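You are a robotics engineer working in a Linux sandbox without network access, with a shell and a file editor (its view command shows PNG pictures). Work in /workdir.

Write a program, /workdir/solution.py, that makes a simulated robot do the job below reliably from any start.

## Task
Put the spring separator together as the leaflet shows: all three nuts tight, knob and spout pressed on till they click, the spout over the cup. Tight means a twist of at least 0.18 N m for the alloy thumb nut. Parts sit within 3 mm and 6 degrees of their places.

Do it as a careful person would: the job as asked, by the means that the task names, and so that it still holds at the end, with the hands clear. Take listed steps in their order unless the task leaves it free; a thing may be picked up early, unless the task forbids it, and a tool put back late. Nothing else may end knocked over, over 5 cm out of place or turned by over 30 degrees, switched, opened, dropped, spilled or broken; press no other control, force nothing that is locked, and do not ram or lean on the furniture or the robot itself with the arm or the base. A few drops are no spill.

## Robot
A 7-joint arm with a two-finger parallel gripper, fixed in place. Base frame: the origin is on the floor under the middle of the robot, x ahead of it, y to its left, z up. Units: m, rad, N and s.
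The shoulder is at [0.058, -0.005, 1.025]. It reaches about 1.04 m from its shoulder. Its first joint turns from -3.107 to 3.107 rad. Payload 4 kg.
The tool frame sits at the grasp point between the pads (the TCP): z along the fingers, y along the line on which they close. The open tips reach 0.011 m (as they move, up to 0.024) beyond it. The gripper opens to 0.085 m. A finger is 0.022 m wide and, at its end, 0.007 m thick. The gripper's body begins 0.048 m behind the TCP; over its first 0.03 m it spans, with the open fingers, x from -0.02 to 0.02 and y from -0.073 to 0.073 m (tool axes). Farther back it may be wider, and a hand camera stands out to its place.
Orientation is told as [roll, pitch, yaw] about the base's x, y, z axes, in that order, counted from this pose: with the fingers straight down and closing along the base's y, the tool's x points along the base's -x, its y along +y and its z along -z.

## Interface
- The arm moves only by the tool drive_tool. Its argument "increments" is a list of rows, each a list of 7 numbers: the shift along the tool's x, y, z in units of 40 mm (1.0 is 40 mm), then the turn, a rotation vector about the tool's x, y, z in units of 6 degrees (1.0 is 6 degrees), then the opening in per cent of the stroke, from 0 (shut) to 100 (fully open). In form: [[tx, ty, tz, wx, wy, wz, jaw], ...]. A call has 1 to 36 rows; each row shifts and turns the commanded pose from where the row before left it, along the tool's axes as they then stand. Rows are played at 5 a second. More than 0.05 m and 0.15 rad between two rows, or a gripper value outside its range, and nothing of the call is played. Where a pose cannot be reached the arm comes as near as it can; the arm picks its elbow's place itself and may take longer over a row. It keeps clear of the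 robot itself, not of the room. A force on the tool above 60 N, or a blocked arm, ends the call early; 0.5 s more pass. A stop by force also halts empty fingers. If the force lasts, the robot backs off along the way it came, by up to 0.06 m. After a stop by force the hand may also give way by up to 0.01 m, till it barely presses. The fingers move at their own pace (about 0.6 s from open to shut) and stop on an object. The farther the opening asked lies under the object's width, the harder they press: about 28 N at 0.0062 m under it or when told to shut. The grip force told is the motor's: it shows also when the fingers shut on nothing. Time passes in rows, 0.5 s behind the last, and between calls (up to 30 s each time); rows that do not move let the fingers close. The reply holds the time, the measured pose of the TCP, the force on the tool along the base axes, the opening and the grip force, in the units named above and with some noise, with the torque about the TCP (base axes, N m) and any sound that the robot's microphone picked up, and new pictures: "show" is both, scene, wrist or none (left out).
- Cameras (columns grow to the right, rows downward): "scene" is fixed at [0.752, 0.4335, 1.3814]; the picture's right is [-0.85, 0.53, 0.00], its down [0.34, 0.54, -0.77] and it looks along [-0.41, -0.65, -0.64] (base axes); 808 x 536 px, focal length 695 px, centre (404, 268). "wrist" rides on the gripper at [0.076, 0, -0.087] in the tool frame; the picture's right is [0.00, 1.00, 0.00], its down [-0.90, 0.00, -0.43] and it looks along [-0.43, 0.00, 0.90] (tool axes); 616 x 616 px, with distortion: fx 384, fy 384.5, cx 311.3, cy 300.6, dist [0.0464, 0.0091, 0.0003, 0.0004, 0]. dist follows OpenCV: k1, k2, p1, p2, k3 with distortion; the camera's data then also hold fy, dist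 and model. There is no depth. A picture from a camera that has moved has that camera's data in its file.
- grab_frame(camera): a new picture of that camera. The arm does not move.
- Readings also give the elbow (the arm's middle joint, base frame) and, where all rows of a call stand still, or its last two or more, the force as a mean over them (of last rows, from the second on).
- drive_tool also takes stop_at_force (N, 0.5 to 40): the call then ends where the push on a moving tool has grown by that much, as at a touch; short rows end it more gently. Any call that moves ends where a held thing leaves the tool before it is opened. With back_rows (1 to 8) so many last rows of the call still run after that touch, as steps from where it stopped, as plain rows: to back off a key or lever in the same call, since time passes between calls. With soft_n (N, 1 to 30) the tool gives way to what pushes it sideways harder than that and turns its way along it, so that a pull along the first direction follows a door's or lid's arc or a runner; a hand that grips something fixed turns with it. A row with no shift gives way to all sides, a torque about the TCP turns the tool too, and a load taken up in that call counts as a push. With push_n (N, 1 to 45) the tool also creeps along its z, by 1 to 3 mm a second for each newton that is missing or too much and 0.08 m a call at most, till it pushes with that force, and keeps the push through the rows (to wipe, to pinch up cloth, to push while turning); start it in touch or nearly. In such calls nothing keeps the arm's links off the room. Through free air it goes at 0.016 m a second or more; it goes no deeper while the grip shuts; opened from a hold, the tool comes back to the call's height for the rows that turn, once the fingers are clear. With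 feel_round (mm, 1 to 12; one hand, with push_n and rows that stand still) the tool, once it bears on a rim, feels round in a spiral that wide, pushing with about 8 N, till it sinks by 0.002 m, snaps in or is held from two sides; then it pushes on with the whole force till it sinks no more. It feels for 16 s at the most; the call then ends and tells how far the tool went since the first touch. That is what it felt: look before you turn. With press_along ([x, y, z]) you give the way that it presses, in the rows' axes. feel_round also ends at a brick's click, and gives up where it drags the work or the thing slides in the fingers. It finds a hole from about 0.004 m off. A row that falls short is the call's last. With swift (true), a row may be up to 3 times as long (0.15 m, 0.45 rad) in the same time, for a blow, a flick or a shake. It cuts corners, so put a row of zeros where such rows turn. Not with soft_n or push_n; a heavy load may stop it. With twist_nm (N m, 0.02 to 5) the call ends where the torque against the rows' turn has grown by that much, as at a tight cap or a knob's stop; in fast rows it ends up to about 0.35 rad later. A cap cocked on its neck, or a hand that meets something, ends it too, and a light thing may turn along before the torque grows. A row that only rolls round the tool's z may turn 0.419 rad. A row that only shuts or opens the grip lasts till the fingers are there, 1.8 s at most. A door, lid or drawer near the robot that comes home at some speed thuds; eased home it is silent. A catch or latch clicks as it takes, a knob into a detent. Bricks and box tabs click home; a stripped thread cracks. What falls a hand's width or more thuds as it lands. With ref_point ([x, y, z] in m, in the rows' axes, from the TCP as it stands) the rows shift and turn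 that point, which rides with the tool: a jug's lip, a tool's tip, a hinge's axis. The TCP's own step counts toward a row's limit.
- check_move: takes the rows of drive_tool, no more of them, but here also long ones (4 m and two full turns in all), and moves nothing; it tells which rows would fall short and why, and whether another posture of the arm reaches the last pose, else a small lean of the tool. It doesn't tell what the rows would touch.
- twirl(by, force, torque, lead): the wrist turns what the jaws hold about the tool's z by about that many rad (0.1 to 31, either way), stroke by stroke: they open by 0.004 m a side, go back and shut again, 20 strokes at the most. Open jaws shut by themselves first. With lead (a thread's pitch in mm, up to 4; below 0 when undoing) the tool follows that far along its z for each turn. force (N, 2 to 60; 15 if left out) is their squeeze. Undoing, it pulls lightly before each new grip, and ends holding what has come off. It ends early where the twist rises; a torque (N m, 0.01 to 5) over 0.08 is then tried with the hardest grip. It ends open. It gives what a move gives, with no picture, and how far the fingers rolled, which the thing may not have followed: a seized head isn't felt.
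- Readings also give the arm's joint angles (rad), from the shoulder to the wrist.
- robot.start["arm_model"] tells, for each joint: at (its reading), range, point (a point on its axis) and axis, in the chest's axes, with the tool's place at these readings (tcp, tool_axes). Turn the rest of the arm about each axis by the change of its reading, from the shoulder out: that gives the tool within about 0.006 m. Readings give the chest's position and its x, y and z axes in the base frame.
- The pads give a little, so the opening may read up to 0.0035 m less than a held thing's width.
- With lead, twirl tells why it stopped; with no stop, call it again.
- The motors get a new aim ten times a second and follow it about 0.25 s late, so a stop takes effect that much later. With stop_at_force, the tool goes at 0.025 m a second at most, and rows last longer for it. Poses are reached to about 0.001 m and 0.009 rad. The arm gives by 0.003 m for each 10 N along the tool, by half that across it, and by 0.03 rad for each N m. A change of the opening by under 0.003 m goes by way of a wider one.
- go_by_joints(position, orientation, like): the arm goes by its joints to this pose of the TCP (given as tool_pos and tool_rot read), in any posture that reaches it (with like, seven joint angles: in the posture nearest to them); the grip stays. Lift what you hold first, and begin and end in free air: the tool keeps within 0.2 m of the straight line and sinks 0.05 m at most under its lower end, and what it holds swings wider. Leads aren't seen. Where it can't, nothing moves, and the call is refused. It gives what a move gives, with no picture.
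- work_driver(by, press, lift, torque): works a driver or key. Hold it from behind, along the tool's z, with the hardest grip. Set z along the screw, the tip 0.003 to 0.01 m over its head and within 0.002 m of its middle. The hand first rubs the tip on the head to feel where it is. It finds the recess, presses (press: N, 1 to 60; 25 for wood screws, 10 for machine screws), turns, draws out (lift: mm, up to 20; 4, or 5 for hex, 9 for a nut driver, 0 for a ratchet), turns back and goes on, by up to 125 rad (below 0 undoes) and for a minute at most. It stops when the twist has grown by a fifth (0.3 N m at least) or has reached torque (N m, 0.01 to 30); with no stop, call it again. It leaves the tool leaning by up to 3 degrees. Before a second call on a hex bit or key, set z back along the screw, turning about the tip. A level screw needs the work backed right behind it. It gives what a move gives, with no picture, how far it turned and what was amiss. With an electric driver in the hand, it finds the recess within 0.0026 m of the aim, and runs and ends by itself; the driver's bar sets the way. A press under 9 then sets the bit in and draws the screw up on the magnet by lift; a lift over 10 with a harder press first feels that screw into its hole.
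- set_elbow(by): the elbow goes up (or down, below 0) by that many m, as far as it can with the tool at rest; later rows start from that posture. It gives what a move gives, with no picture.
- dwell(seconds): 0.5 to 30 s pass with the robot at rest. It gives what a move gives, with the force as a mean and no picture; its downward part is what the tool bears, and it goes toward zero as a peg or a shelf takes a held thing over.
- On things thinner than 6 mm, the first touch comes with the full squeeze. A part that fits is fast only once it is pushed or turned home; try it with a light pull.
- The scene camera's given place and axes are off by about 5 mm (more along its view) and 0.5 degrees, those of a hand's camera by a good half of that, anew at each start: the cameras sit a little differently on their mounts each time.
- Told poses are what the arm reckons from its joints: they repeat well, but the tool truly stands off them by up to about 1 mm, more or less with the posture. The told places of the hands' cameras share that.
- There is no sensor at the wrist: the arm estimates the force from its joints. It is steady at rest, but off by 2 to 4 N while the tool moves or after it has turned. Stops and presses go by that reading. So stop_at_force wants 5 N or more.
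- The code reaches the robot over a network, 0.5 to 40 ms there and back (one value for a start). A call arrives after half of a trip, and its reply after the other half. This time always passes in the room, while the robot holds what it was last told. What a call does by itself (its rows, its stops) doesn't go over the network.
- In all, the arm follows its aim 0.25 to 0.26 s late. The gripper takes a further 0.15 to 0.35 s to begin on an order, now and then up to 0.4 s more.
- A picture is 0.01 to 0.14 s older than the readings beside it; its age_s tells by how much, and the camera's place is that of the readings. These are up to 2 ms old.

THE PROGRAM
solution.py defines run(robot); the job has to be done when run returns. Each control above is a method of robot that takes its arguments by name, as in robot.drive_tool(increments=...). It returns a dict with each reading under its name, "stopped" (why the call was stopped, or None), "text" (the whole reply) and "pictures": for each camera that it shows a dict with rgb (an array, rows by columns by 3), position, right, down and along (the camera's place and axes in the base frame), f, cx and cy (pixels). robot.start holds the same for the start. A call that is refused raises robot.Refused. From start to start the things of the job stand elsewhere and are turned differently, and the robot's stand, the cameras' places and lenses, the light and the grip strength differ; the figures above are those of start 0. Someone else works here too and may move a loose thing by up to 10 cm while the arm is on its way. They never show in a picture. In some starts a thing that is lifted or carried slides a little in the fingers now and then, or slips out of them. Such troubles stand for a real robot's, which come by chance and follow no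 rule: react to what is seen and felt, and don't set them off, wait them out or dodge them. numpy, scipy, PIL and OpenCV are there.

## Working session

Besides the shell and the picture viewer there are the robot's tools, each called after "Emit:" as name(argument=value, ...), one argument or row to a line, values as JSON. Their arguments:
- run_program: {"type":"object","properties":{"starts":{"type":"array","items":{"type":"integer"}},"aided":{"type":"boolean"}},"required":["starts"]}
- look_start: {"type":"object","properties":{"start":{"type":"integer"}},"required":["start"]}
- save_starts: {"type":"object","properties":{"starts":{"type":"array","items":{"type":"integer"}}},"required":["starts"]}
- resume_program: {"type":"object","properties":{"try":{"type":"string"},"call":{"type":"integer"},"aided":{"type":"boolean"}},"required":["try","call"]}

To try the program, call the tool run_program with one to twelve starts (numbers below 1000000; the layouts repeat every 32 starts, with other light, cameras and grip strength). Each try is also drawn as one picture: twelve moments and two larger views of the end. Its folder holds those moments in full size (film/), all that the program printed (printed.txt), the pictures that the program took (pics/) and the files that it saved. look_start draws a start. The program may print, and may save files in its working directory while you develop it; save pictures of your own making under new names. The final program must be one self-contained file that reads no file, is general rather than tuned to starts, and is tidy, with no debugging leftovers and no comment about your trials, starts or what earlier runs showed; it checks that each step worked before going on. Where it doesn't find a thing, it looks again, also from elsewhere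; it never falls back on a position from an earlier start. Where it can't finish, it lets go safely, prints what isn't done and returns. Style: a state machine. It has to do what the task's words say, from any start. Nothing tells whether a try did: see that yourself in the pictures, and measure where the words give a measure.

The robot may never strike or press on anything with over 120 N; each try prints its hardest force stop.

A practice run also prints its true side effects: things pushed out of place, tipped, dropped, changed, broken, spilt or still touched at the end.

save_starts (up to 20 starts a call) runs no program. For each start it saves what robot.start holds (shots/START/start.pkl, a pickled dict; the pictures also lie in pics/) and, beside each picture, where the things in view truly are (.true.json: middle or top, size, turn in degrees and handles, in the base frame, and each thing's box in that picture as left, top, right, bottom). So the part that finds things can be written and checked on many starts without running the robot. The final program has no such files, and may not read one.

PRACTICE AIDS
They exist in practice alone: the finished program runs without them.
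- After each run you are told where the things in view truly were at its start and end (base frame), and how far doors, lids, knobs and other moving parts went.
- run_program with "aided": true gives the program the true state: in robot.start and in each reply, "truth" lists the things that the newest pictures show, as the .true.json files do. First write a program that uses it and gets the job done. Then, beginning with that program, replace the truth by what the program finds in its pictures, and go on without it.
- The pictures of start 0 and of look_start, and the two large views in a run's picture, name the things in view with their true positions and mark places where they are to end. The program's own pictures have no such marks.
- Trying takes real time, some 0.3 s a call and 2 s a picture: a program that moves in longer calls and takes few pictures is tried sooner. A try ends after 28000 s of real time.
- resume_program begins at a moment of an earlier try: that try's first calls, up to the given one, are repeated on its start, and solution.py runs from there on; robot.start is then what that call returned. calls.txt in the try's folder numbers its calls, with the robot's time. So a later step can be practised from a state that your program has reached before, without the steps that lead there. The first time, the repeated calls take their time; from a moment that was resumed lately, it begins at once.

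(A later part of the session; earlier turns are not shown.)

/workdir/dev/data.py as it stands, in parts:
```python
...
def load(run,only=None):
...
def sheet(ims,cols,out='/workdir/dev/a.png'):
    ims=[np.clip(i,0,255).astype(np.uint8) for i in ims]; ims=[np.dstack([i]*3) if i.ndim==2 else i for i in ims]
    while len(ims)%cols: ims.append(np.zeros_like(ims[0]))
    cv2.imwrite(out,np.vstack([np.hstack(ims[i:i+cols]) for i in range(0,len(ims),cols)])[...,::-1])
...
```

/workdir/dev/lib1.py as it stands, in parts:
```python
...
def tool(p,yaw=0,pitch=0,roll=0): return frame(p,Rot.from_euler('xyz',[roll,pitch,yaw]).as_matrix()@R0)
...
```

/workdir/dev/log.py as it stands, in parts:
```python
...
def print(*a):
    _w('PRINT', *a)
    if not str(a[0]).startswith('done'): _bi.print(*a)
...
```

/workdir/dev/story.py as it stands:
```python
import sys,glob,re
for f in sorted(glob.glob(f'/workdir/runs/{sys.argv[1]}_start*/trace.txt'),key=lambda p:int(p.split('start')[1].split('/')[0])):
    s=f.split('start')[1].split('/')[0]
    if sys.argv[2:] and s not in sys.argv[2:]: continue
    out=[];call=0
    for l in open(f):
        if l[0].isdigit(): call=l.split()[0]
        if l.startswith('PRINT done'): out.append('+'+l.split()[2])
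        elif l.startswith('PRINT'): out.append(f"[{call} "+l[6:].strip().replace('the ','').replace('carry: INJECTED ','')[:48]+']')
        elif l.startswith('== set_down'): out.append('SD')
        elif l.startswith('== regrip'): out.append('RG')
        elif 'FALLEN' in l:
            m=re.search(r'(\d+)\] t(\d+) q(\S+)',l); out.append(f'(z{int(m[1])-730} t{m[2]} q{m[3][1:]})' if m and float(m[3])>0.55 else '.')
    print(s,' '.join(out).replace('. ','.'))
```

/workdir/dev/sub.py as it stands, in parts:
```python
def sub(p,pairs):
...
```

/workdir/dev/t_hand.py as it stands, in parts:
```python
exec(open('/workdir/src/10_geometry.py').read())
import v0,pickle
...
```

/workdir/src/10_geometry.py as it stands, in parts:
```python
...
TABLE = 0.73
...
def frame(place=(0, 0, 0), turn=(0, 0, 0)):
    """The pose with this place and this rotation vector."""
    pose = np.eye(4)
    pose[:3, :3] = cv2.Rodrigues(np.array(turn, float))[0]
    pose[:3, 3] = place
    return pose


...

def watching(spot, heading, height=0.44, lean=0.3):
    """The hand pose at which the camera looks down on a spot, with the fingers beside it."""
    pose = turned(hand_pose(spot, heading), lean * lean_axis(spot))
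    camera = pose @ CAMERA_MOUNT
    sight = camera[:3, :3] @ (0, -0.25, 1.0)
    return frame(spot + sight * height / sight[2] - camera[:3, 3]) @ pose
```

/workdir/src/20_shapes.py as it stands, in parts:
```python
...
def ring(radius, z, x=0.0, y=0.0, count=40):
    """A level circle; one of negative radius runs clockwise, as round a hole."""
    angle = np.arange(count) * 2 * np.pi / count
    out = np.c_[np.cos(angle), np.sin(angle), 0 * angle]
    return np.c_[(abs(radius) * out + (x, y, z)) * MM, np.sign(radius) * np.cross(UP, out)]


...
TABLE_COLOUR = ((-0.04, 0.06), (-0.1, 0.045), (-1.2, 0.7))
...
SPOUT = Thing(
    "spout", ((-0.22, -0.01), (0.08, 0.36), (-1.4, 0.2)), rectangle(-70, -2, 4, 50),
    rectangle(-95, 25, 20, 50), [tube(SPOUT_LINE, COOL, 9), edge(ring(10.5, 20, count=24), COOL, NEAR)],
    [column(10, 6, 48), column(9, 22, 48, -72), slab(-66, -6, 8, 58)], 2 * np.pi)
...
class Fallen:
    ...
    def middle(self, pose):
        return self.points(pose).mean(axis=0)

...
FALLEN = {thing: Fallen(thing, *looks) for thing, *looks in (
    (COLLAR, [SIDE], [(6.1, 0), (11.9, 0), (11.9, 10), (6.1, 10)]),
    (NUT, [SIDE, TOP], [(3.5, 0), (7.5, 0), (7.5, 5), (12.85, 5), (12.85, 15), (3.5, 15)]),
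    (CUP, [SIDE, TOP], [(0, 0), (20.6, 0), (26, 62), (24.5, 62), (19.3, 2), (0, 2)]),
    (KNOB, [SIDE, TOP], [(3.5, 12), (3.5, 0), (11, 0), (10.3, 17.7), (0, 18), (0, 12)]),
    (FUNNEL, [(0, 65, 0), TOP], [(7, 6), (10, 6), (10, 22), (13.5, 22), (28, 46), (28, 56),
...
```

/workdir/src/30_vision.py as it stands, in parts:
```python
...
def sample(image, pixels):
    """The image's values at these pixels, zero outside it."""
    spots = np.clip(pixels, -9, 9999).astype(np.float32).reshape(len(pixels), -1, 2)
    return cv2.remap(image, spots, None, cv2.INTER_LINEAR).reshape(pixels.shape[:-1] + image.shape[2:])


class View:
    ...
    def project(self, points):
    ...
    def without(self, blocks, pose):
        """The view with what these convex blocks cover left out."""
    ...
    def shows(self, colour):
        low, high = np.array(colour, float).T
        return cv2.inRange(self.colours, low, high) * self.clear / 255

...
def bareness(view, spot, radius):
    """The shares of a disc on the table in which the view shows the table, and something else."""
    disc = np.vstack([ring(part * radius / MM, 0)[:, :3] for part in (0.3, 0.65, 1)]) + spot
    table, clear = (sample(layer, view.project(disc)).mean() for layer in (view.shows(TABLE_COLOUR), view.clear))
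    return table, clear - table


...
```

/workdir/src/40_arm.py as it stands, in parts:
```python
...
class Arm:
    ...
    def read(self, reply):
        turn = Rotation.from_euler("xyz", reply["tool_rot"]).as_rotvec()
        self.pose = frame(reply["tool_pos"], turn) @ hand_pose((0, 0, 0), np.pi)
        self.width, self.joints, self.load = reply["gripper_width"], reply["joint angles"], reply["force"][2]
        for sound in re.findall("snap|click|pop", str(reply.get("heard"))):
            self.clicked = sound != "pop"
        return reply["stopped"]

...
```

Emit:
run_program(
  starts=[1,6],
  aided=true,
)

```text
start 1: the program ran to its end; ended at 967 s after 548 calls; force stops 0; side effects: none; picture: runs/018_start1/film.png
truly, at the start (base frame, m): brass collar middle [0.411, 0.381, 0.735], turned -31.0 degrees; orange rotor middle [0.37, 0.197, 0.74], turned 43.0 degrees; clear drum middle [0.445, 0.468, 0.762], turned 177.0 degrees; white drum cover middle [0.498, -0.066, 0.742], turned -97.0 degrees; yellow inlet funnel middle [0.685, 0.11, 0.761], turned 90.0 degrees; red catch cup middle [0.659, 0.422, 0.761], turned 132.0 degrees; alloy thumb nut middle [0.535, 0.392, 0.737], turned 6.0 degrees; alloy thumb nut middle [0.695, 0.211, 0.737], turned -55.0 degrees; alloy thumb nut middle [0.758, -0.043, 0.737], turned -79.0 degrees; grey outlet spout middle [0.685, -0.001, 0.765], turned 0.0 degrees; black speed knob middle [0.378, 0.09, 0.739], turned 109.0 degrees; blue separator base middle [0.547, 0.24, 0.803], turned -90.0 degrees
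truly, at the end (base frame, m): brass collar middle [0.411, 0.381, 0.735], turned -31.0 degrees; orange rotor middle [0.37, 0.198, 0.74], turned 43.0 degrees; clear drum middle [0.586, 0.24, 0.824], turned 160.0 degrees; white drum cover middle [0.585, 0.24, 0.869], turned -90.0 degrees; yellow inlet funnel middle [0.601, 0.24, 0.89], turned -98.0 degrees; red catch cup middle [0.489, 0.24, 0.773], turned 133.0 degrees; alloy thumb nut middle [0.585, 0.3, 0.876], turned 48.0 degrees; alloy thumb nut middle [0.695, 0.211, 0.737], turned -55.0 degrees; alloy thumb nut middle [0.585, 0.18, 0.876], turned -19.0 degrees; grey outlet spout middle [0.402, 0.045, 0.74], turned 59.0 degrees; black speed knob middle [0.485, 0.187, 0.752], turned 155.0 degrees; blue separator base middle [0.547, 0.24, 0.803], turned -90.0 degrees; funnel and spout holder middle [0.685, 0.04, 0.739], turned -90.0 degrees; spring separator leaflet middle [0.847, 0.277, 0.863], turned -89.0 degrees
carry: INJECTED DROP cup
carry: INJECTED DROP spout
grasp: the fingers met something over the spout
set_down: there is no room to put the spout down
set_down: there is no room to put the spout down
set_down: there is no room to put the spout down
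set_down: there is no room to put the spout down
set_down: the part slipped out of the fingers
examine: the spout is not to be found
SKIP spout in the cover
carry: INJECTED DROP funnel
Not done: collar on the spindle, rotor on the spindle, nut on the spindle

start 6: the program crashed; ended at 1507 s after 728 calls; force stops 0; side effects: none; picture: runs/018_start6/film.png
truly, at the start (base frame, m): brass collar middle [0.581, 0.248, 0.735], turned -80.0 degrees; orange rotor middle [0.482, 0.216, 0.74], turned -61.0 degrees; clear drum middle [0.485, 0.364, 0.762], turned -157.0 degrees; white drum cover middle [0.529, -0.189, 0.742], turned -174.0 degrees; yellow inlet funnel middle [0.786, 0.033, 0.761], turned 90.0 degrees; red catch cup middle [0.595, 0.394, 0.761], turned 94.0 degrees; alloy thumb nut middle [0.708, 0.283, 0.737], turned 77.0 degrees; alloy thumb nut middle [0.716, -0.178, 0.737], turned 117.0 degrees; alloy thumb nut middle [0.521, 0.033, 0.737], turned 17.0 degrees; grey outlet spout middle [0.786, -0.078, 0.765], turned 0.0 degrees; black speed knob middle [0.589, -0.011, 0.739], turned -90.0 degrees; blue separator base middle [0.647, 0.14, 0.803], turned -90.0 degrees
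truly, at the end (base frame, m): orange rotor middle [0.685, 0.141, 0.812], turned 1.0 degrees; clear drum middle [0.685, 0.14, 0.824], turned -157.0 degrees; white drum cover middle [0.686, 0.14, 0.869], turned -90.0 degrees; red catch cup middle [0.591, 0.14, 0.773], turned 79.0 degrees; alloy thumb nut middle [0.685, 0.08, 0.876], turned 16.0 degrees; alloy thumb nut middle [0.685, 0.2, 0.876], turned 121.0 degrees; grey outlet spout middle [0.786, -0.078, 0.765], turned 0.0 degrees; blue separator base middle [0.647, 0.14, 0.803], turned -90.0 degrees
carry: INJECTED DROP nut
grasp: the part slipped out of the fingers
examine: the nut is not to be found
carry: INJECTED DROP knob
examine: the knob is not to be found
examine: the knob is not to be found
Traceback (most recent call last):
  File "solution.py", line 1723, in run
    job.run()
    ~~~~~~~^^
  File "solution.py", line 1051, in run
    state = getattr(self, state.name.lower())()
  File "solution.py", line 1678, in g
    held = self.held; _TAG[0] = name; _w('==', name, self.todo[0].label if self.todo else '', 'call', _N[0]); r = f(self)
                                                                                                                  ~^^^^^^
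  File "solution.py", line 1452, in examine
    arm.move(pose) if views else self.travel(pose)
                                 ~~~~~~~~~~~^^^^^^
  File "solution.py", line 1255, in travel
    arm.move(at_least(arm.aim, level))
    ~~~~~~~~^^^^^^^^^^^^^^^^^^^^^^^^^^
  File "solution.py", line 812, in move
    stop = self.follow(poses + poses[-1:])
  File "solution.py", line 1707, in _follow2
    return _follow(self, poses, **k)
  File "solution.py", line 781, in follow
    stop = self.read(self.robot.drive_tool(increments=rows, **options))
                     ~~~~~~~~~~~~~~~~~~~~~^^^^^^^^^^^^^^^^^^^^^^^^^^^^
  File "solution.py", line 1639, in call
    if _N[0] > 1100 or _tm.time() - s.t0 > (1500 if NO_TWIRL else 3900): raise SystemError('watchdog')
                                                                         ^^^^^^^^^^^^^^^^^^^^^^^^^^^^^
SystemError: watchdog
```

```bash
cd /workdir; python dev/story.py 018; cat dev/data.py; grep -n -A200 'INJECTED DROP spout' runs/018_start1/trace.txt | grep -v 'LOOK [0-9]* real [0-9]*$' | sed -n 14,85p | cut -c1-210
```

```text
1 [35 DROP cup] (z24 t0 q.68) +cup +knob +drum +cover [191 DROP spout] (z21 t95 q.82) (z21 t97 q.73) [234 grasp: fingers met something over spout] (z21 t95 q.71) SD [272 set_down: there is no room to put spout down] SD [293 set_down: there is no room to put spout down] SD [314 set_down: there is no room to put spout down] SD [337 set_down: there is no room to put spout down] SD [344 set_down: part slipped out of fingers] (z14 t103 q.74) SD (z10 t93 q.58) [395 examine: spout is not to be found] [395 SKIP spout in cover] [428 DROP funnel] (z19 t66 q.76) SD (z19 t65 q.71) +funnel +nut +nut [548 Not done: collar on spindle, rotor on spindle, n]
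6 +collar +rotor [85 DROP nut] (z7 t0 q.85) [127 grasp: part slipped out of fingers] (z6 t1 q.86) SD (z7 t1 q.86) +nut +drum +cover (z6 t0 q.84) +nut (z13 t91 q.60) [293 examine: nut is not to be found] (z13 t89 q.80) SD (z7 t1 q.87) +nut RG +left +cup [412 DROP knob] ............[538 examine: knob is not to be found] ............[669 examine: knob is not to be found] ....
import glob,pickle,re,os,sys,time
_src=''.join(open(f).read() for f in sorted(glob.glob('/workdir/src/*.py')))
exec(compile(_src,'ALL','exec')); open('/workdir/ALL','w').write(_src)
np.set_printoptions(precision=4,suppress=True,linewidth=200)
NAMES={'brass collar':'collar','orange rotor':'rotor','clear drum':'drum','white drum cover':'cover','yellow inlet funnel':'funnel','red catch cup':'cup','alloy thumb nut':'nut','grey outlet spout':'spout','black speed knob':'knob','funnel and spout holder':'holder','spring separator leaflet':'leaflet','blue separator base':'base'}
def load(run,only=None):
    L=pickle.load(open(run+'/views.pkl','rb')); fs=sorted(glob.glob(run+'/pics/*_wrist.png'),key=lambda f:int(os.path.basename(f).split('_')[0]))[1:]
    vs=[]; tint=L[-1].get('tint')
    if tint is None:
        B=base_of([dict(t,name='base') for l in L for t in l['truth'] if 'base' in t['name']]); v=View(dict(L[0]['pic'],rgb=cv2.imread(fs[0])[...,::-1]),L[0]['tool']@L[-1]['mount'])
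        tint=(np.median(sample(v.colours,v.project(apply(B,BASE.around[:,:3]))),0)+v.table)[:2]
    for i,(l,f) in enumerate(zip(L,fs)):
        if only is not None and not only(i,l): continue
        pic=dict(l['pic'],rgb=cv2.imread(f)[...,::-1]); v=View(pic,l['tool']@(L[-1]['mount'] if i<9 else l['mount']),tint).without(finger_blocks(l['width'])+HAND_BLOCKS[:1],l['tool']); v.tool=l['tool']; v.tag=l['tag']; v.truth=l['truth']; v.file=f; v.i=i; v.log=l; vs.append(v)
    return vs
def things(vs):
    T={}
    for v in vs:
        for t in v.truth or []:
            if t['name'] in NAMES: T[t['name'],tuple(np.round(t['centre'][:2],3))]=dict(t,name=NAMES[t['name']])
    return list(T.values())
def base_of(T):
    t=[t for t in T if t['name']=='base'][0]; return flat(*t['centre'][:2],TABLE,np.radians(t['yaw']+90))@flat(0.0375)
RUNS=sorted(glob.glob('/workdir/runs/010_*'))
def sheet(ims,cols,out='/workdir/dev/a.png'):
    ims=[np.clip(i,0,255).astype(np.uint8) for i in ims]; ims=[np.dstack([i]*3) if i.ndim==2 else i for i in ims]
    while len(ims)%cols: ims.append(np.zeros_like(ims[0]))
    cv2.imwrite(out,np.vstack([np.hstack(ims[i:i+cols]) for i in range(0,len(ims),cols)])[...,::-1])
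def crop(v,centre,half,size=200,marks=(),label=''):
    c=v.project(np.array(centre)); h=half*384/((np.array(centre)-v.eye)@v.camera[:3,2]); s=size/(2*h)
    M=np.array([[s,0,size/2-s*c[0]],[0,s,size/2-s*c[1]]]); im=np.ascontiguousarray(np.clip(cv2.warpAffine(v.rgb,M,(size,size),flags=cv2.INTER_CUBIC),0,255).astype(np.uint8))
    for px,col in marks:
        for p in px@M[:,:2].T+M[:,2]:
            if 0<=p[0]<size-1 and 0<=p[1]<size-1: cv2.circle(im,(int(p[0]*16),int(p[1]*16)),14,col,-1,cv2.LINE_AA,4)
    if label: cv2.putText(im,label,(2,11),0,0.38,(255,255,0),1)
    return im
277-210 drive incr=24 t 367.8 [0.5561, 0.2404, 0.9715] [0.0, 0.005, 3.141] F [-1.6, -1.6, 0.3] w 0.0604 0 q [0.1, -0.7, 0.5, -0.8]   
279-   FIT is_seen_at spout q 0.12 d(tool) [0.38 2.42 0.  ] deg [-0.01 -0.    2.33]
280-212 drive incr=8 t 370.0 [0.5552, 0.2396, 1.0213] [-0.003, 0.005, -2.341] F [-2.4, -0.5, -1.1] w 0.0604 0 q [0.0, -0.9, 0.6, -0.0]   
282-   FIT is_seen_at spout q 0.18 d(tool) [5.18 4.   0.01] deg [ 0.   -0.   -0.57]
283-   BASE [585.1  239.88] deg 0.02 leaflet (array([848.73, 288.51]), -88) [('nut', [535.0, 392.0]), ('nut', [758.0, -43.0]), ('nut', [695.0, 211.0]), ('rotor', [370.0, 197.0]), ('collar', [411.0, 381.0]), ('f
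284-== locate spout in the cover call 213
285-== examine spout in the cover call 213
286-214 drive incr=22 t 375.1 [0.7578, 0.0175, 0.9532] [-0.03, -0.016, 1.269] F [-1.2, 0.4, -1.8] w 0.0852 0 q [-0.0, -0.3, 0.2, -1.9]   
287-215 drive incr=2 t 376.0 [0.7583, 0.0176, 0.95] [-0.031, -0.016, 1.269] F [-0.7, 1.1, -0.6] w 0.0852 0 q [-0.0, -0.3, 0.2, -1.9]   
288-216 LOOK 49 real 358 [0.732, 0.04, 0.749] yaw 165.0 tilt 96 z [0.723, 0.776] in tool [-10.4  38.  200.1]
289-217 drive incr=16 t 379.8 [0.7582, 0.0172, 0.9498] [0.0, 0.031, -3.117] F [-2.7, 0.8, 0.2] w 0.0852 0 q [-0.0, -0.5, 0.4, -0.1]   
290-218 LOOK 50 real 361 [0.732, 0.04, 0.749] yaw 165.0 tilt 96 z [0.723, 0.776] in tool [-31.8 -23.4 199.9]
291-219 drive incr=16 t 383.6 [0.7584, 0.0179, 0.9492] [0.029, -0.009, -1.212] F [-1.2, -0.2, -1.4] w 0.0852 0 q [-0.0, -0.6, 0.5, 1.8]   
292-220 LOOK 51 real 364 [0.732, 0.04, 0.749] yaw 165.0 tilt 96 z [0.723, 0.776] in tool [ 31.8 -22.7 199.3]
293-   FALLEN 7s [730  44 751] t95 q0.82 | [737  39 749] t97 q0.66 | [751  53 766] t2 q0.39
294-   FIT levelled  q 0.28 d(tool) [ 0.63  0.62 -0.76] deg [ 0.02 -0.05  1.78]
295-== examine spout in the cover call 220
296-221 drive incr=31 t 397.0 [0.7288, 0.044, 0.9552] [-0.005, 0.0, 1.309] F [-0.2, -0.8, -0.4] w 0.0852 0 q [0.0, -0.2, 0.2, -2.0]   
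297-222 drive incr=3 t 398.2 [0.7281, 0.0443, 0.9152] [-0.005, 0.0, 1.309] F [0.4, -0.8, 1.2] w 0.0852 0 q [0.0, -0.2, 0.2, -2.0]   
298-223 LOOK 52 real 379 [0.732, 0.04, 0.749] yaw 165.0 tilt 96 z [0.723, 0.776] in tool [  3.1  -4.  166.2]
299-224 drive incr=16 t 402.0 [0.7288, 0.0445, 0.9146] [-0.002, -0.002, -3.072] F [-1.9, 0.0, -0.3] w 0.0852 0 q [-0.1, -0.5, 0.4, -0.1]   
300-225 LOOK 53 real 381 [0.732, 0.04, 0.749] yaw 165.0 tilt 96 z [0.723, 0.776] in tool [  3.2   5.  165.6]
301-226 drive incr=16 t 405.8 [0.7286, 0.0441, 0.9155] [0.005, 0.0, -1.171] F [-1.4, -0.5, -1.5] w 0.0852 0 q [-0.1, -0.8, 0.7, 1.7]   
302-227 LOOK 54 real 383 [0.732, 0.04, 0.749] yaw 165.0 tilt 96 z [0.723, 0.776] in tool [ -5.1   0.7 166.5]
303-   FALLEN 6s [730  44 751] t97 q0.73 | [737  39 747] t89 q0.55 | [730  45 745] t90 q0.50
304-   FIT levelled  q 0.24 d(tool) [ 0.4   0.52 -0.71] deg [-0.   -0.    0.89]
305-228 drive incr=3 t 413.5 [0.7278, 0.0446, 0.959] [0.002, 0.0, -1.171] F [-0.8, -1.2, -0.6] w 0.0296 0 q [-0.1, -0.8, 0.6, 1.7]   
306-229 drive incr=25 t 419.1 [0.7395, 0.0571, 0.959] [0.133, 0.418, 2.599] F [-0.4, -0.3, 0.8] w 0.0296 0 q [0.2, -0.2, 0.6, -1.0]   
307-230 drive incr=5 t 420.6 [0.7387, 0.0573, 0.838] [0.134, 0.419, 2.6] F [-0.2, 1.0, -0.2] w 0.0296 0 q [0.2, -0.2, 0.7, -1.2]   
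308-== grasp spout in the cover call 230
309-231 drive incr=2 t 421.6 [0.7388, 0.0571, 0.8385] [0.134, 0.419, 2.6] F [-0.2, 1.1, -0.3] w 0.0296 0 q [0.2, -0.2, 0.7, -1.2]   
310-232 drive incr=3 t 422.7 [0.7395, 0.0566, 0.8075] [0.134, 0.419, 2.6] F [-0.6, 2.2, 2.2] w 0.0296 0 q [0.2, -0.2, 0.7, -1.2]   
311-233 drive incr=1 t 423.4 [0.7396, 0.0566, 0.8079] [0.134, 0.419, 2.6] F [-0.5, 2.1, 1.8] w 0.0296 0 q [0.2, -0.2, 0.7, -1.2]   
312-234 drive incr=8 stop=6 t 424.8 [0.7399, 0.0573, 0.7982] [0.134, 0.419, 2.6] F [0.0, -1.6, -2.2] w 0.0296 0 q [0.2, -0.2, 0.7, -1.2]  stopped in row 4: TOUCH 
313-PRINT grasp: the fingers met something over the spout
314-== recover spout in the cover call 234
315-235 drive incr=2 t 425.7 [0.7399, 0.0573, 0.7983] [0.134, 0.419, 2.6] F [-0.1, -1.2, -2.1] w 0.0296 0 q [0.2, -0.2, 0.7, -1.2]   
316-236 drive incr=5 t 427.2 [0.7398, 0.0568, 0.8283] [0.134, 0.419, 2.599] F [0.5, 0.1, -3.5] w 0.0296 0 q [0.2, -0.2, 0.7, -1.2]   
317-== locate spout in the cover call 236
318-== examine spout in the cover call 236
319-237 drive incr=5 t 428.8 [0.7395, 0.0575, 0.9547] [0.144, 0.423, 2.599] F [-0.8, -1.5, -2.4] w 0.0852 0 q [0.2, -0.2, 0.6, -1.0]   
320-238 drive incr=15 t 432.3 [0.7299, 0.0447, 0.9551] [0.002, 0.0, 1.305] F [0.4, -2.7, -2.0] w 0.0852 0 q [0.0, -0.2, 0.1, -1.9]   
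321-239 drive incr=3 t 433.4 [0.73, 0.0448, 0.9147] [0.002, 0.0, 1.305] F [-0.9, -2.5, -3.2] w 0.0852 0 q [0.0, -0.1, 0.1, -1.9]   
322-240 LOOK 55 real 402 [0.732, 0.04, 0.749] yaw 165.0 tilt 96 z [0.723, 0.776] in tool [  4.1  -3.5 165.7]
323-241 drive incr=16 t 437.2 [0.7293, 0.0448, 0.9147] [0.005, -0.002, -3.072] F [-2.1, -1.4, -1.0] w 0.0852 0 q [-0.0, -0.4, 0.4, -0.1]   
324-242 LOOK 56 real 405 [0.732, 0.04, 0.749] yaw 165.0 tilt 96 z [0.723, 0.776] in tool [  2.7   4.1 165.7]
325-243 drive incr=16 t 441.0 [0.7296, 0.0449, 0.9145] [0.003, -0.002, -1.174] F [0.2, -2.7, -2.2] w 0.0852 0 q [-0.1, -0.7, 0.6, 1.7]   
326-244 LOOK 57 real 407 [0.732, 0.04, 0.749] yaw 165.0 tilt 96 z [0.723, 0.776] in tool [ -5.1  -0.2 165.5]
327-   FALLEN 7s [730  44 751] t95 q0.71 | [737  39 747] t91 q0.60 | [751 110 767] t7 q0.37
328-   FIT levelled  q 0.25 d(tool) [ 0.37 -0.19 -0.14] deg [ 0.   -0.    0.04]
329-245 drive incr=3 t 449.5 [0.7295, 0.0452, 0.9585] [-0.004, 0.0, -1.175] F [-0.9, -2.0, -2.4] w 0.0292 0 q [-0.1, -0.7, 0.6, 1.7]   
330-246 drive incr=25 t 455.0 [0.7396, 0.0563, 0.9578] [0.106, 0.426, 2.555] F [0.0, -0.9, -2.8] w 0.0292 0 q [0.2, -0.2, 0.6, -1.1]   
331-247 drive incr=5 t 456.5 [0.7396, 0.0572, 0.8378] [0.108, 0.426, 2.557] F [-0.3, -1.6, -1.6] w 0.0292 0 q [0.2, -0.1, 0.6, -1.2]   
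332-== grasp spout in the cover call 247
333-248 drive incr=2 t 457.5 [0.7397, 0.057, 0.838] [0.107, 0.426, 2.557] F [-0.4, -1.8, -1.6] w 0.0292 0 q [0.2, -0.1, 0.6, -1.2]   
334-249 drive incr=3 t 458.6 [0.7401, 0.0567, 0.8078] [0.107, 0.426, 2.557] F [0.0, -0.4, -0.4] w 0.0292 0 q [0.2, -0.1, 0.6, -1.2]   
335-250 drive incr=8 stop=6 t 460.7 [0.7398, 0.0566, 0.768] [0.107, 0.426, 2.557] F [-1.5, -0.9, 0.5] w 0.0292 0 q [0.2, -0.1, 0.7, -1.3]   
336-251 drive incr=2 t 462.1 [0.7398, 0.0566, 0.7678] [0.107, 0.426, 2.557] F [-0.9, -0.5, 0.2] w 0.018 35 q [0.2, -0.1, 0.7, -1.3]   
337-252 drive incr=5 t 463.6 [0.74, 0.0565, 0.7985] [0.107, 0.426, 2.557] F [-1.2, -1.5, -2.9] w 0.018 35 q [0.2, -0.1, 0.6, -1.3] <[-4.7 15.6 20. ] tilt 97>  
338-== set_down spout in the cover call 252
339-253 drive incr=7 t 465.7 [0.7397, 0.0576, 0.9815] [0.107, 0.426, 2.557] F [0.8, -1.7, -2.9] w 0.018 35 q [0.2, -0.2, 0.6, -1.0] <[-5.7 15.3 19.5] tilt 93>  
340-254 drive incr=19 t 470.0 [0.532, 0.0478, 0.9822] [0.065, 0.697, -2.311] F [-0.2, -1.2, -1.3] w 0.018 35 q [-1.2, -1.3, 0.3, 0.6] <[-6.2 15.2 19.6] tilt 87>  
341-255 drive incr=4 t 471.4 [0.5311, 0.0477, 0.908] [0.065, 0.694, -2.311] F [-0.2, -0.6, -0.4] w 0.018 35 q [-1.0, -1.1, 0.4, 0.6] <[-6.6 15.8 19. ] tilt 87>  
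342-256 LOOK 58 real 432 [0.548, 0.041, 0.89] yaw -180.0 tilt 87 z [0.875, 0.905] in tool [-6.6 15.8 19. ]
343-257 drive incr=4 t 473.0 [0.5317, 0.0478, 0.9825] [0.065, 0.694, -2.311] F [1.0, -1.1, -0.5] w 0.018 35 q [-1.2, -1.3, 0.3, 0.6] <[-6.7 16.1 19.6] tilt 87>  
344-258 drive incr=5 t 474.5 [0.5323, -0.052, 0.9826] [0.063, 0.695, -2.313] F [-1.6, -0.3, 0.5] w 0.018 35 q [-1.4, -1.4, 0.3, 0.8] <[-6.6 15.2 19.7] tilt 87>  
345-259 drive incr=4 t 476.6 [0.5326, -0.0528, 0.9085] [0.063, 0.695, -2.311] F [0.0, -1.3, -0.3] w 0.018 35 q [-1.3, -1.2, 0.4, 0.8] <[-8.1 15.8 19.7] tilt 83>  
346-260 LOOK 59 real 438 [0.549, -0.06, 0.889] yaw 168.0 tilt 83 z [0.872, 0.907] in tool [-8.1 15.8 19.7]
347-261 drive incr=4 t 478.3 [0.5319, -0.0534, 0.9826] [0.065, 0.695, -2.311] F [-0.3, -0.7, 1.4] w 0.018 34 q [-1.4, -1.4, 0.3, 0.8] <[-6.8 15.8 19.6] tilt 83>  
348-262 drive incr=7 t 481.0 [0.6743, -0.1689, 0.9823] [0.064, 0.693, -2.569] F [-0.4, -1.3, -2.3] w 0.018 35 q [-1.1, -1.1, 0.4, 0.7] <[-7.5 16.1 20. ] tilt 83>  
349-263 drive incr=4 t 482.3 [0.6747, -0.1682, 0.9082] [0.065, 0.698, -2.569] F [-0.1, -0.7, -0.6] w 0.018 35 q [-1.1, -1.0, 0.5, 0.7] <[-7.6 15.6 19.7] tilt 83>  
350-264 LOOK 60 real 443 [0.689, -0.179, 0.889] yaw 152.0 tilt 83 z [0.871, 0.907] in tool [-7.6 15.6 19.7]
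```

```bash
cd /workdir/dev && cat > t18.py <<'E'
exec(open('data.py').read())
vs=load('/workdir/runs/018_start1',lambda i,l: i in (58,59,60,61,62,63))
ims=[]
for v in vs:
    w=v.without(SPOUT.body,v.tool@v.log['held'])
    spot=FALLEN[SPOUT].middle(v.tool@v.log['held']); spot[2]=TABLE
    disc=np.vstack([ring(p*60,0)[:,:3] for p in (0.3,.65,1)])+spot
    print(v.table, bareness(w,spot,0.06), np.percentile(sample(w.colours,w.project(disc))[sample(w.clear,w.project(disc))>.99],[10,50,90],axis=0).T.round(2).tolist())
    im=v.rgb.copy()*(0.5+0.5*w.clear[...,None]); im[...,0]+=80*(w.clear-w.shows(TABLE_COLOUR)); im=np.ascontiguousarray(im)
    for p in w.project(disc): cv2.circle(im,(int(p[0]),int(p[1])),3,(0,255,0),-1)
    ims.append(cv2.resize(im,(330,330)))
sheet(ims,3)
E
python t18.py; cd ..; grep -n -A400 'INJECTED DROP spout' runs/018_start1/trace.txt | grep -v 'LOOK [0-9]* real [0-9]*$' | awk -F'[- ]' '$2>=338 && $2<=400 || /FALLEN|==|PRINT/' | sed -n 28,200p | grep -v 'w 0.085' | cut -c1-200 | head -60
```

```text
[ 0.1105 -0.1876  4.9683] (np.float32(0.04609375), np.float32(0.31822917)) [[-0.09, -0.08, -0.02], [0.01, 0.16, 0.21], [-2.0, -1.48, -0.03]]
[ 0.1094 -0.1919  4.8953] (np.float32(0.0421875), np.float32(0.3171875)) [[-0.09, -0.07, -0.0], [0.02, 0.16, 0.21], [-2.06, -1.56, 0.0]]
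[ 0.1174 -0.1973  4.8477] (np.float32(0.043969728), np.float32(0.35071614)) [[-0.1, -0.08, -0.02], [0.05, 0.16, 0.2], [-1.96, -1.39, -0.16]]
[ 0.118  -0.1974  4.8529] (np.float32(0.043766275), np.float32(0.35083008)) [[-0.1, -0.08, -0.01], [0.05, 0.16, 0.21], [-1.95, -1.36, -0.15]]
[ 0.1173 -0.197   4.8692] (np.float32(0.045621745), np.float32(0.3489583)) [[-0.1, -0.08, -0.02], [0.05, 0.16, 0.21], [-2.0, -1.36, -0.17]]
[ 0.1171 -0.1968  4.8987] (np.float32(0.041381836), np.float32(0.35260418)) [[-0.1, -0.08, -0.02], [0.06, 0.16, 0.2], [-1.99, -1.37, -0.16]]
435-338 drive incr=5 t 575.9 [0.4522, -0.0666, 0.9384] [0.065, 0.7, 2.402] F [0.3, -1.7, -3.3] w 0.018 35 q [0.3, -0.0, 1.2, -2.1] <[-8.1 15.7 19.6] tilt 83>  
436-== set_down spout in the cover call 338
437-339 drive incr=3 t 577.2 [0.4525, -0.066, 0.982] [0.066, 0.698, 2.401] F [-0.9, -1.2, -2.2] w 0.018 35 q [0.2, -0.1, 1.0, -1.9] <[-8.3 14.9 20.2] tilt 83>  
438-340 drive incr=2 t 578.2 [0.4525, -0.0459, 0.9819] [0.066, 0.698, 2.401] F [1.4, -1.8, -1.2] w 0.018 35 q [0.3, -0.1, 1.0, -1.9] <[-8.1 15.  20.2] tilt 83>  
439-341 drive incr=4 t 579.5 [0.4528, -0.0461, 0.9083] [0.064, 0.7, 2.402] F [0.6, -1.4, -0.6] w 0.018 35 q [0.3, -0.0, 1.3, -2.3] <[-7.6 15.8 19.9] tilt 83>  
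440-342 LOOK 78 real 565 [0.445, -0.063, 0.889] yaw 78.0 tilt 83 z [0.871, 0.906] in tool [-8.1 16.5 19.5]
441-343 drive incr=4 t 581.1 [0.4528, -0.0459, 0.9825] [0.064, 0.7, 2.402] F [1.9, -1.2, -1.8] w 0.018 35 q [0.3, -0.1, 1.0, -1.9] <[-8.1 15.2 19.7] tilt 83>  
442-344 drive incr=18 t 586.1 [0.4738, -0.0504, 0.983] [0.063, 0.683, -2.628] F [0.5, -2.6, -0.6] w 0.0 27 q [-0.7, -0.2, -1.0, 1.8] <[-171.  -252.2  154.7] tilt 105> stopped in row 18: the held thing
443-PRINT set_down: the part slipped out of the fingers
444-== recover spout in the cover call 344
445-345 drive incr=2 t 587.6 [0.4738, -0.0502, 0.983] [0.061, 0.683, -2.629] F [0.4, -2.6, -0.5] w 0.0288 0 q [-0.7, -0.2, -1.0, 1.8] <[-171.2 -251.7  155. ] tilt 105>  
446-346 drive incr=5 t 589.2 [0.474, -0.0502, 1.0128] [0.063, 0.683, -2.629] F [-0.6, -2.4, -0.9] w 0.0288 0 q [-0.6, -0.1, -0.9, 1.7]   
447-== survey spout in the cover call 346
465-== locate spout in the cover call 362
466-== examine spout in the cover call 362
469-365 LOOK 87 real 625 [0.333, 0.148, 0.743] yaw 126.0 tilt 105 z [0.725, 0.762] in tool [-11.4  11.8  99.1]
471-367 LOOK 88 real 629 [0.333, 0.148, 0.743] yaw 126.0 tilt 105 z [0.725, 0.762] in tool [ -7.6 -15.1  99.1]
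473-369 LOOK 89 real 633 [0.333, 0.148, 0.743] yaw 126.0 tilt 105 z [0.725, 0.762] in tool [16.2 -2.8 98.7]
474-   FALLEN 7s [338 150 744] t103 q0.74 | [331 144 743] t100 q0.60 | [358 142 759] t4 q0.29
476-370 drive incr=5 t 652.1 [0.3471, 0.1381, 0.9607] [-0.002, 0.007, -0.798] F [0.2, -3.3, -0.8] w 0.0288 0 q [-0.6, -1.7, 0.8, 1.0]   
477-371 drive incr=16 t 655.9 [0.355, 0.1178, 0.9607] [-0.244, 0.039, -2.428] F [-0.7, -1.0, -1.4] w 0.0288 0 q [-0.8, -1.4, 0.3, 0.0]   
478-372 drive incr=5 t 657.4 [0.3541, 0.1176, 0.8293] [-0.244, 0.039, -2.426] F [-1.7, -1.4, -1.9] w 0.0284 0 q [-0.6, -1.0, 0.6, -0.1]   
479-== grasp spout in the cover call 372
480-373 drive incr=2 t 658.3 [0.3542, 0.1175, 0.8297] [-0.244, 0.039, -2.426] F [-1.7, -1.9, -2.2] w 0.0284 0 q [-0.6, -1.0, 0.6, -0.1]   
481-374 drive incr=3 t 659.5 [0.3504, 0.1241, 0.8006] [-0.244, 0.039, -2.426] F [-1.0, -1.9, -1.0] w 0.0288 0 q [-0.5, -0.9, 0.7, -0.2]   
482-375 drive incr=1 t 660.2 [0.3509, 0.1228, 0.7998] [-0.244, 0.039, -2.426] F [-1.6, -2.2, -0.6] w 0.0288 0 q [-0.5, -0.9, 0.7, -0.2]   
483-376 drive incr=8 stop=6 t 662.3 [0.3455, 0.1313, 0.7607] [-0.246, 0.039, -2.426] F [-1.3, 0.4, -0.1] w 0.0288 0 q [-0.4, -0.8, 0.8, -0.3]   
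484-377 drive incr=1 t 663.0 [0.3453, 0.1315, 0.7608] [-0.236, 0.036, -2.425] F [-1.0, 0.3, -0.7] w 0.0288 0 q [-0.3, -0.8, 0.8, -0.3]   
485-378 drive incr=2 t 664.4 [0.3464, 0.132, 0.7612] [-0.237, 0.035, -2.426] F [-1.3, 0.2, 0.3] w 0.018 35 q [-0.3, -0.8, 0.8, -0.3]   
486-379 drive incr=5 t 665.9 [0.3462, 0.1319, 0.7905] [-0.236, 0.037, -2.426] F [1.3, 0.4, -0.9] w 0.018 34 q [-0.4, -0.9, 0.7, -0.2] <[ -0.  -16.1  21.9] tilt 105>  
487-== set_down spout in the cover call 379
488-380 drive incr=6 t 667.8 [0.3451, 0.1326, 0.9624] [-0.235, 0.035, -2.424] F [-0.8, 0.1, -0.3] w 0.018 34 q [-0.8, -1.4, 0.3, -0.0] <[  0.3 -16.3  21.8] tilt 105>  
489-381 drive incr=13 t 670.9 [0.3937, 0.0298, 0.9624] [-0.039, 0.0, 2.615] F [-0.3, 1.6, -2.2] w 0.018 35 q [-0.7, -1.0, 0.2, -0.9] <[ -0.5 -16.5  22.1] tilt 93>  
490-382 drive incr=3 t 672.1 [0.3938, 0.0304, 0.9123] [-0.039, 0.0, 2.616] F [-1.0, 2.2, -0.2] w 0.018 35 q [-0.6, -0.9, 0.3, -1.0] <[ -0.2 -15.9  21.9] tilt 93>  
491-383 LOOK 90 real 666 [0.402, 0.045, 0.891] yaw 74.0 tilt 93 z [0.878, 0.904] in tool [ -0.2 -15.9  21.9]
492-384 drive incr=5 t 673.8 [0.3933, 0.0303, 0.7872] [-0.039, 0.0, 2.616] F [-1.3, 0.7, -0.2] w 0.018 34 q [-0.3, -0.5, 0.7, -1.2] <[  0.2 -16.2  21.8] tilt 93>  
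493-385 drive incr=13 stop=6 t 677.0 [0.3937, 0.0299, 0.7627] [-0.039, 0.0, 2.616] F [0.4, 0.9, 1.4] w 0.018 35 q [-0.3, -0.5, 0.7, -1.3] <[  0.1 -15.5  22.3] tilt 93>  
494-386 drive incr=2 t 678.3 [0.3937, 0.0298, 0.7626] [-0.039, 0.0, 2.616] F [0.4, 0.4, 1.2] w 0.0284 0 q [-0.3, -0.5, 0.7, -1.3] <[ -0.4 -16.4  23.3] tilt 93>  
495-387 drive incr=5 t 679.8 [0.3933, 0.0297, 0.7925] [-0.039, 0.0, 2.616] F [0.6, 1.3, -1.6] w 0.0284 0 q [-0.4, -0.6, 0.7, -1.3]   
496-== locate spout in the cover call 387
497-== examine spout in the cover call 387
498-388 drive incr=6 t 681.6 [0.3927, 0.0302, 0.9564] [-0.043, 0.0, 2.615] F [0.4, 0.5, -2.1] w 0.0848 0 q [-0.7, -1.0, 0.2, -0.9]   
499-389 drive incr=12 t 684.5 [0.4049, 0.0406, 0.9561] [-0.005, 0.005, 1.36] F [1.1, -0.5, 0.5] w 0.0848 0 q [-0.4, -0.6, 0.2, -2.1]   
500-390 drive incr=5 t 686.0 [0.4047, 0.04, 0.8413] [-0.005, 0.005, 1.361] F [1.8, -0.7, -0.6] w 0.0848 0 q [-0.3, -0.5, 0.4, -2.3]   
501-391 LOOK 91 real 679 [0.402, 0.045, 0.74] yaw 59.0 tilt 93 z [0.728, 0.752] in tool [ -4.8   4.2 101.3]
502-392 drive incr=16 t 689.9 [0.4044, 0.04, 0.8415] [0.005, 0.004, -3.023] F [1.5, -0.1, -1.9] w 0.0848 0 q [-0.6, -1.0, 0.8, -0.8]   
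503-393 LOOK 92 real 683 [0.402, 0.045, 0.74] yaw 59.0 tilt 93 z [0.728, 0.752] in tool [ -2.2  -5.8 101.5]
504-394 drive incr=16 t 693.6 [0.4047, 0.0405, 0.8416] [0.0, 0.0, -1.122] F [3.7, -0.3, -0.1] w 0.0848 0 q [-0.7, -1.4, 1.1, 0.8]   
505-395 LOOK 93 real 686 [0.402, 0.045, 0.74] yaw 59.0 tilt 93 z [0.728, 0.752] in tool [  5.2  -0.5 101.6]
506-   FALLEN 7s [405  40 740] t93 q0.58 | [397  45 740] t90 q0.51 | [402  37 736] t108 q0.37
507-== examine spout in the cover call 395
508-PRINT examine: the spout is not to be found
509-PRINT SKIP spout in the cover
510-396 drive incr=2 t 701.6 [0.4048, 0.0403, 0.8416] [0.0, -0.002, -1.124] F [3.7, 0.2, -0.3] w 0.0848 0 q [-0.7, -1.4, 1.1, 0.8]   
511-397 drive incr=5 t 703.2 [0.4048, 0.0402, 0.8712] [0.0, 0.0, -1.124] F [3.8, -0.3, -1.1] w 0.0848 0 q [-0.8, -1.5, 1.0, 0.8]   
512-== survey funnel in the cover call 397
513-398 drive incr=4 t 704.5 [0.4048, 0.0407, 0.9559] [0.0, 0.0, -1.126] F [3.0, 0.4, 0.3] w 0.0848 0 q [-0.8, -1.7, 0.8, 0.9]   
514-399 drive incr=29 t 710.8 [0.3928, 0.3266, 1.0713] [-0.215, 0.208, 3.122] F [1.0, -0.5, -1.9] w 0.0848 0 q [-0.0, -1.1, 0.4, -1.1]   
531-== locate funnel in the cover call 414
535-== grasp funnel in the cover call 417
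```

View /workdir/dev/a.png

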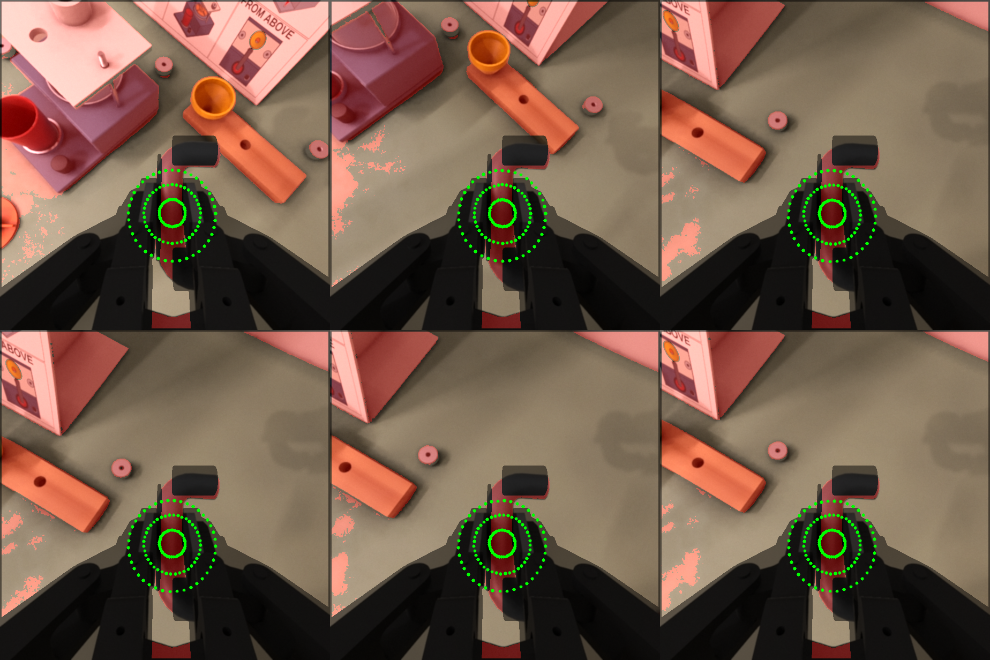

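```bash
cd /workdir && grep FALLEN runs/018_start6/trace.txt | cut -c1-110 | awk '{print $7}' | tr '\n' ' '; grep -B8 'q0.60' runs/018_start6/trace.txt | cut -c1-170 | head -10
cat > /tmp/e.py <<'E'
exec(open('dev/sub.py').read())
sub('src/10_geometry.py',[(('def watching(','    return frame(spot + sight * height / sight[2] - camera[:3, 3]) @ pose'),'@@W')])
E
cat dev/sub.py
```

```text
t0 t1 q0.86 t0 t91 t89 t1 q0.36 t87 q0.28 q0.28 t78 q0.54 q0.31 q0.33 q0.33 q0.30 q0.24 t90 q0.32 t88 q0.29 q0.53 q0.34 q0.41 t101 q0.31 q0.31 t85 q0.31 q0.32 q0.37 t93 q0.32 q0.29 == examine nut on the right post call 286
287 drive incr=21 t 498.0 [0.6838, -0.2602, 0.9545] [0.004, -0.004, 0.846] F [-2.1, -1.9, -2.9] w 0.0852 0 q [-0.4, -0.2, 0.2, -1.9]   
288 drive incr=5 t 499.5 [0.684, -0.2591, 0.839] [0.004, -0.003, 0.848] F [-2.4, -3.7, -3.9] w 0.0852 0 q [-0.5, -0.2, 0.2, -2.0]   
289 LOOK 62 real 450 [0.683, -0.258, 0.743] yaw -16.0 tilt 90 z [0.727, 0.76] in tool [ 0.1  1.1 96. ]
290 drive incr=16 t 503.4 [0.6834, -0.2594, 0.8394] [0.0, -0.005, 2.745] F [0.4, -2.0, -0.8] w 0.0852 0 q [-0.6, -0.6, 0.5, -0.2]   
291 LOOK 63 real 453 [0.683, -0.258, 0.743] yaw -16.0 tilt 90 z [0.727, 0.76] in tool [-0.4 -1.1 96.4]
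292 drive incr=16 t 507.2 [0.6838, -0.2593, 0.8395] [-0.002, 0.0, -1.639] F [-0.7, -2.7, -3.6] w 0.0852 0 q [-0.6, -0.8, 0.8, 1.6]   
293 LOOK 64 real 457 [0.683, -0.258, 0.743] yaw -16.0 tilt 90 z [0.727, 0.76] in tool [ 1.2 -0.7 96.5]
   FALLEN 3s [ 684 -252  743] t91 q0.60 | [ 683 -255  739] t22 q0.44 | [ 685 -255  744] t159 q0.40
def sub(p,pairs):
    p='/workdir/'+p; s=open(p).read()
    for a,b in pairs:
        if isinstance(a,tuple):
            i=s.index(a[0]); j=s.index(a[1],i); s=s[:i]+b+s[j:]
        else:
            assert a in s,a; s=s.replace(a,b)
    open(p,'w').write(s)
```

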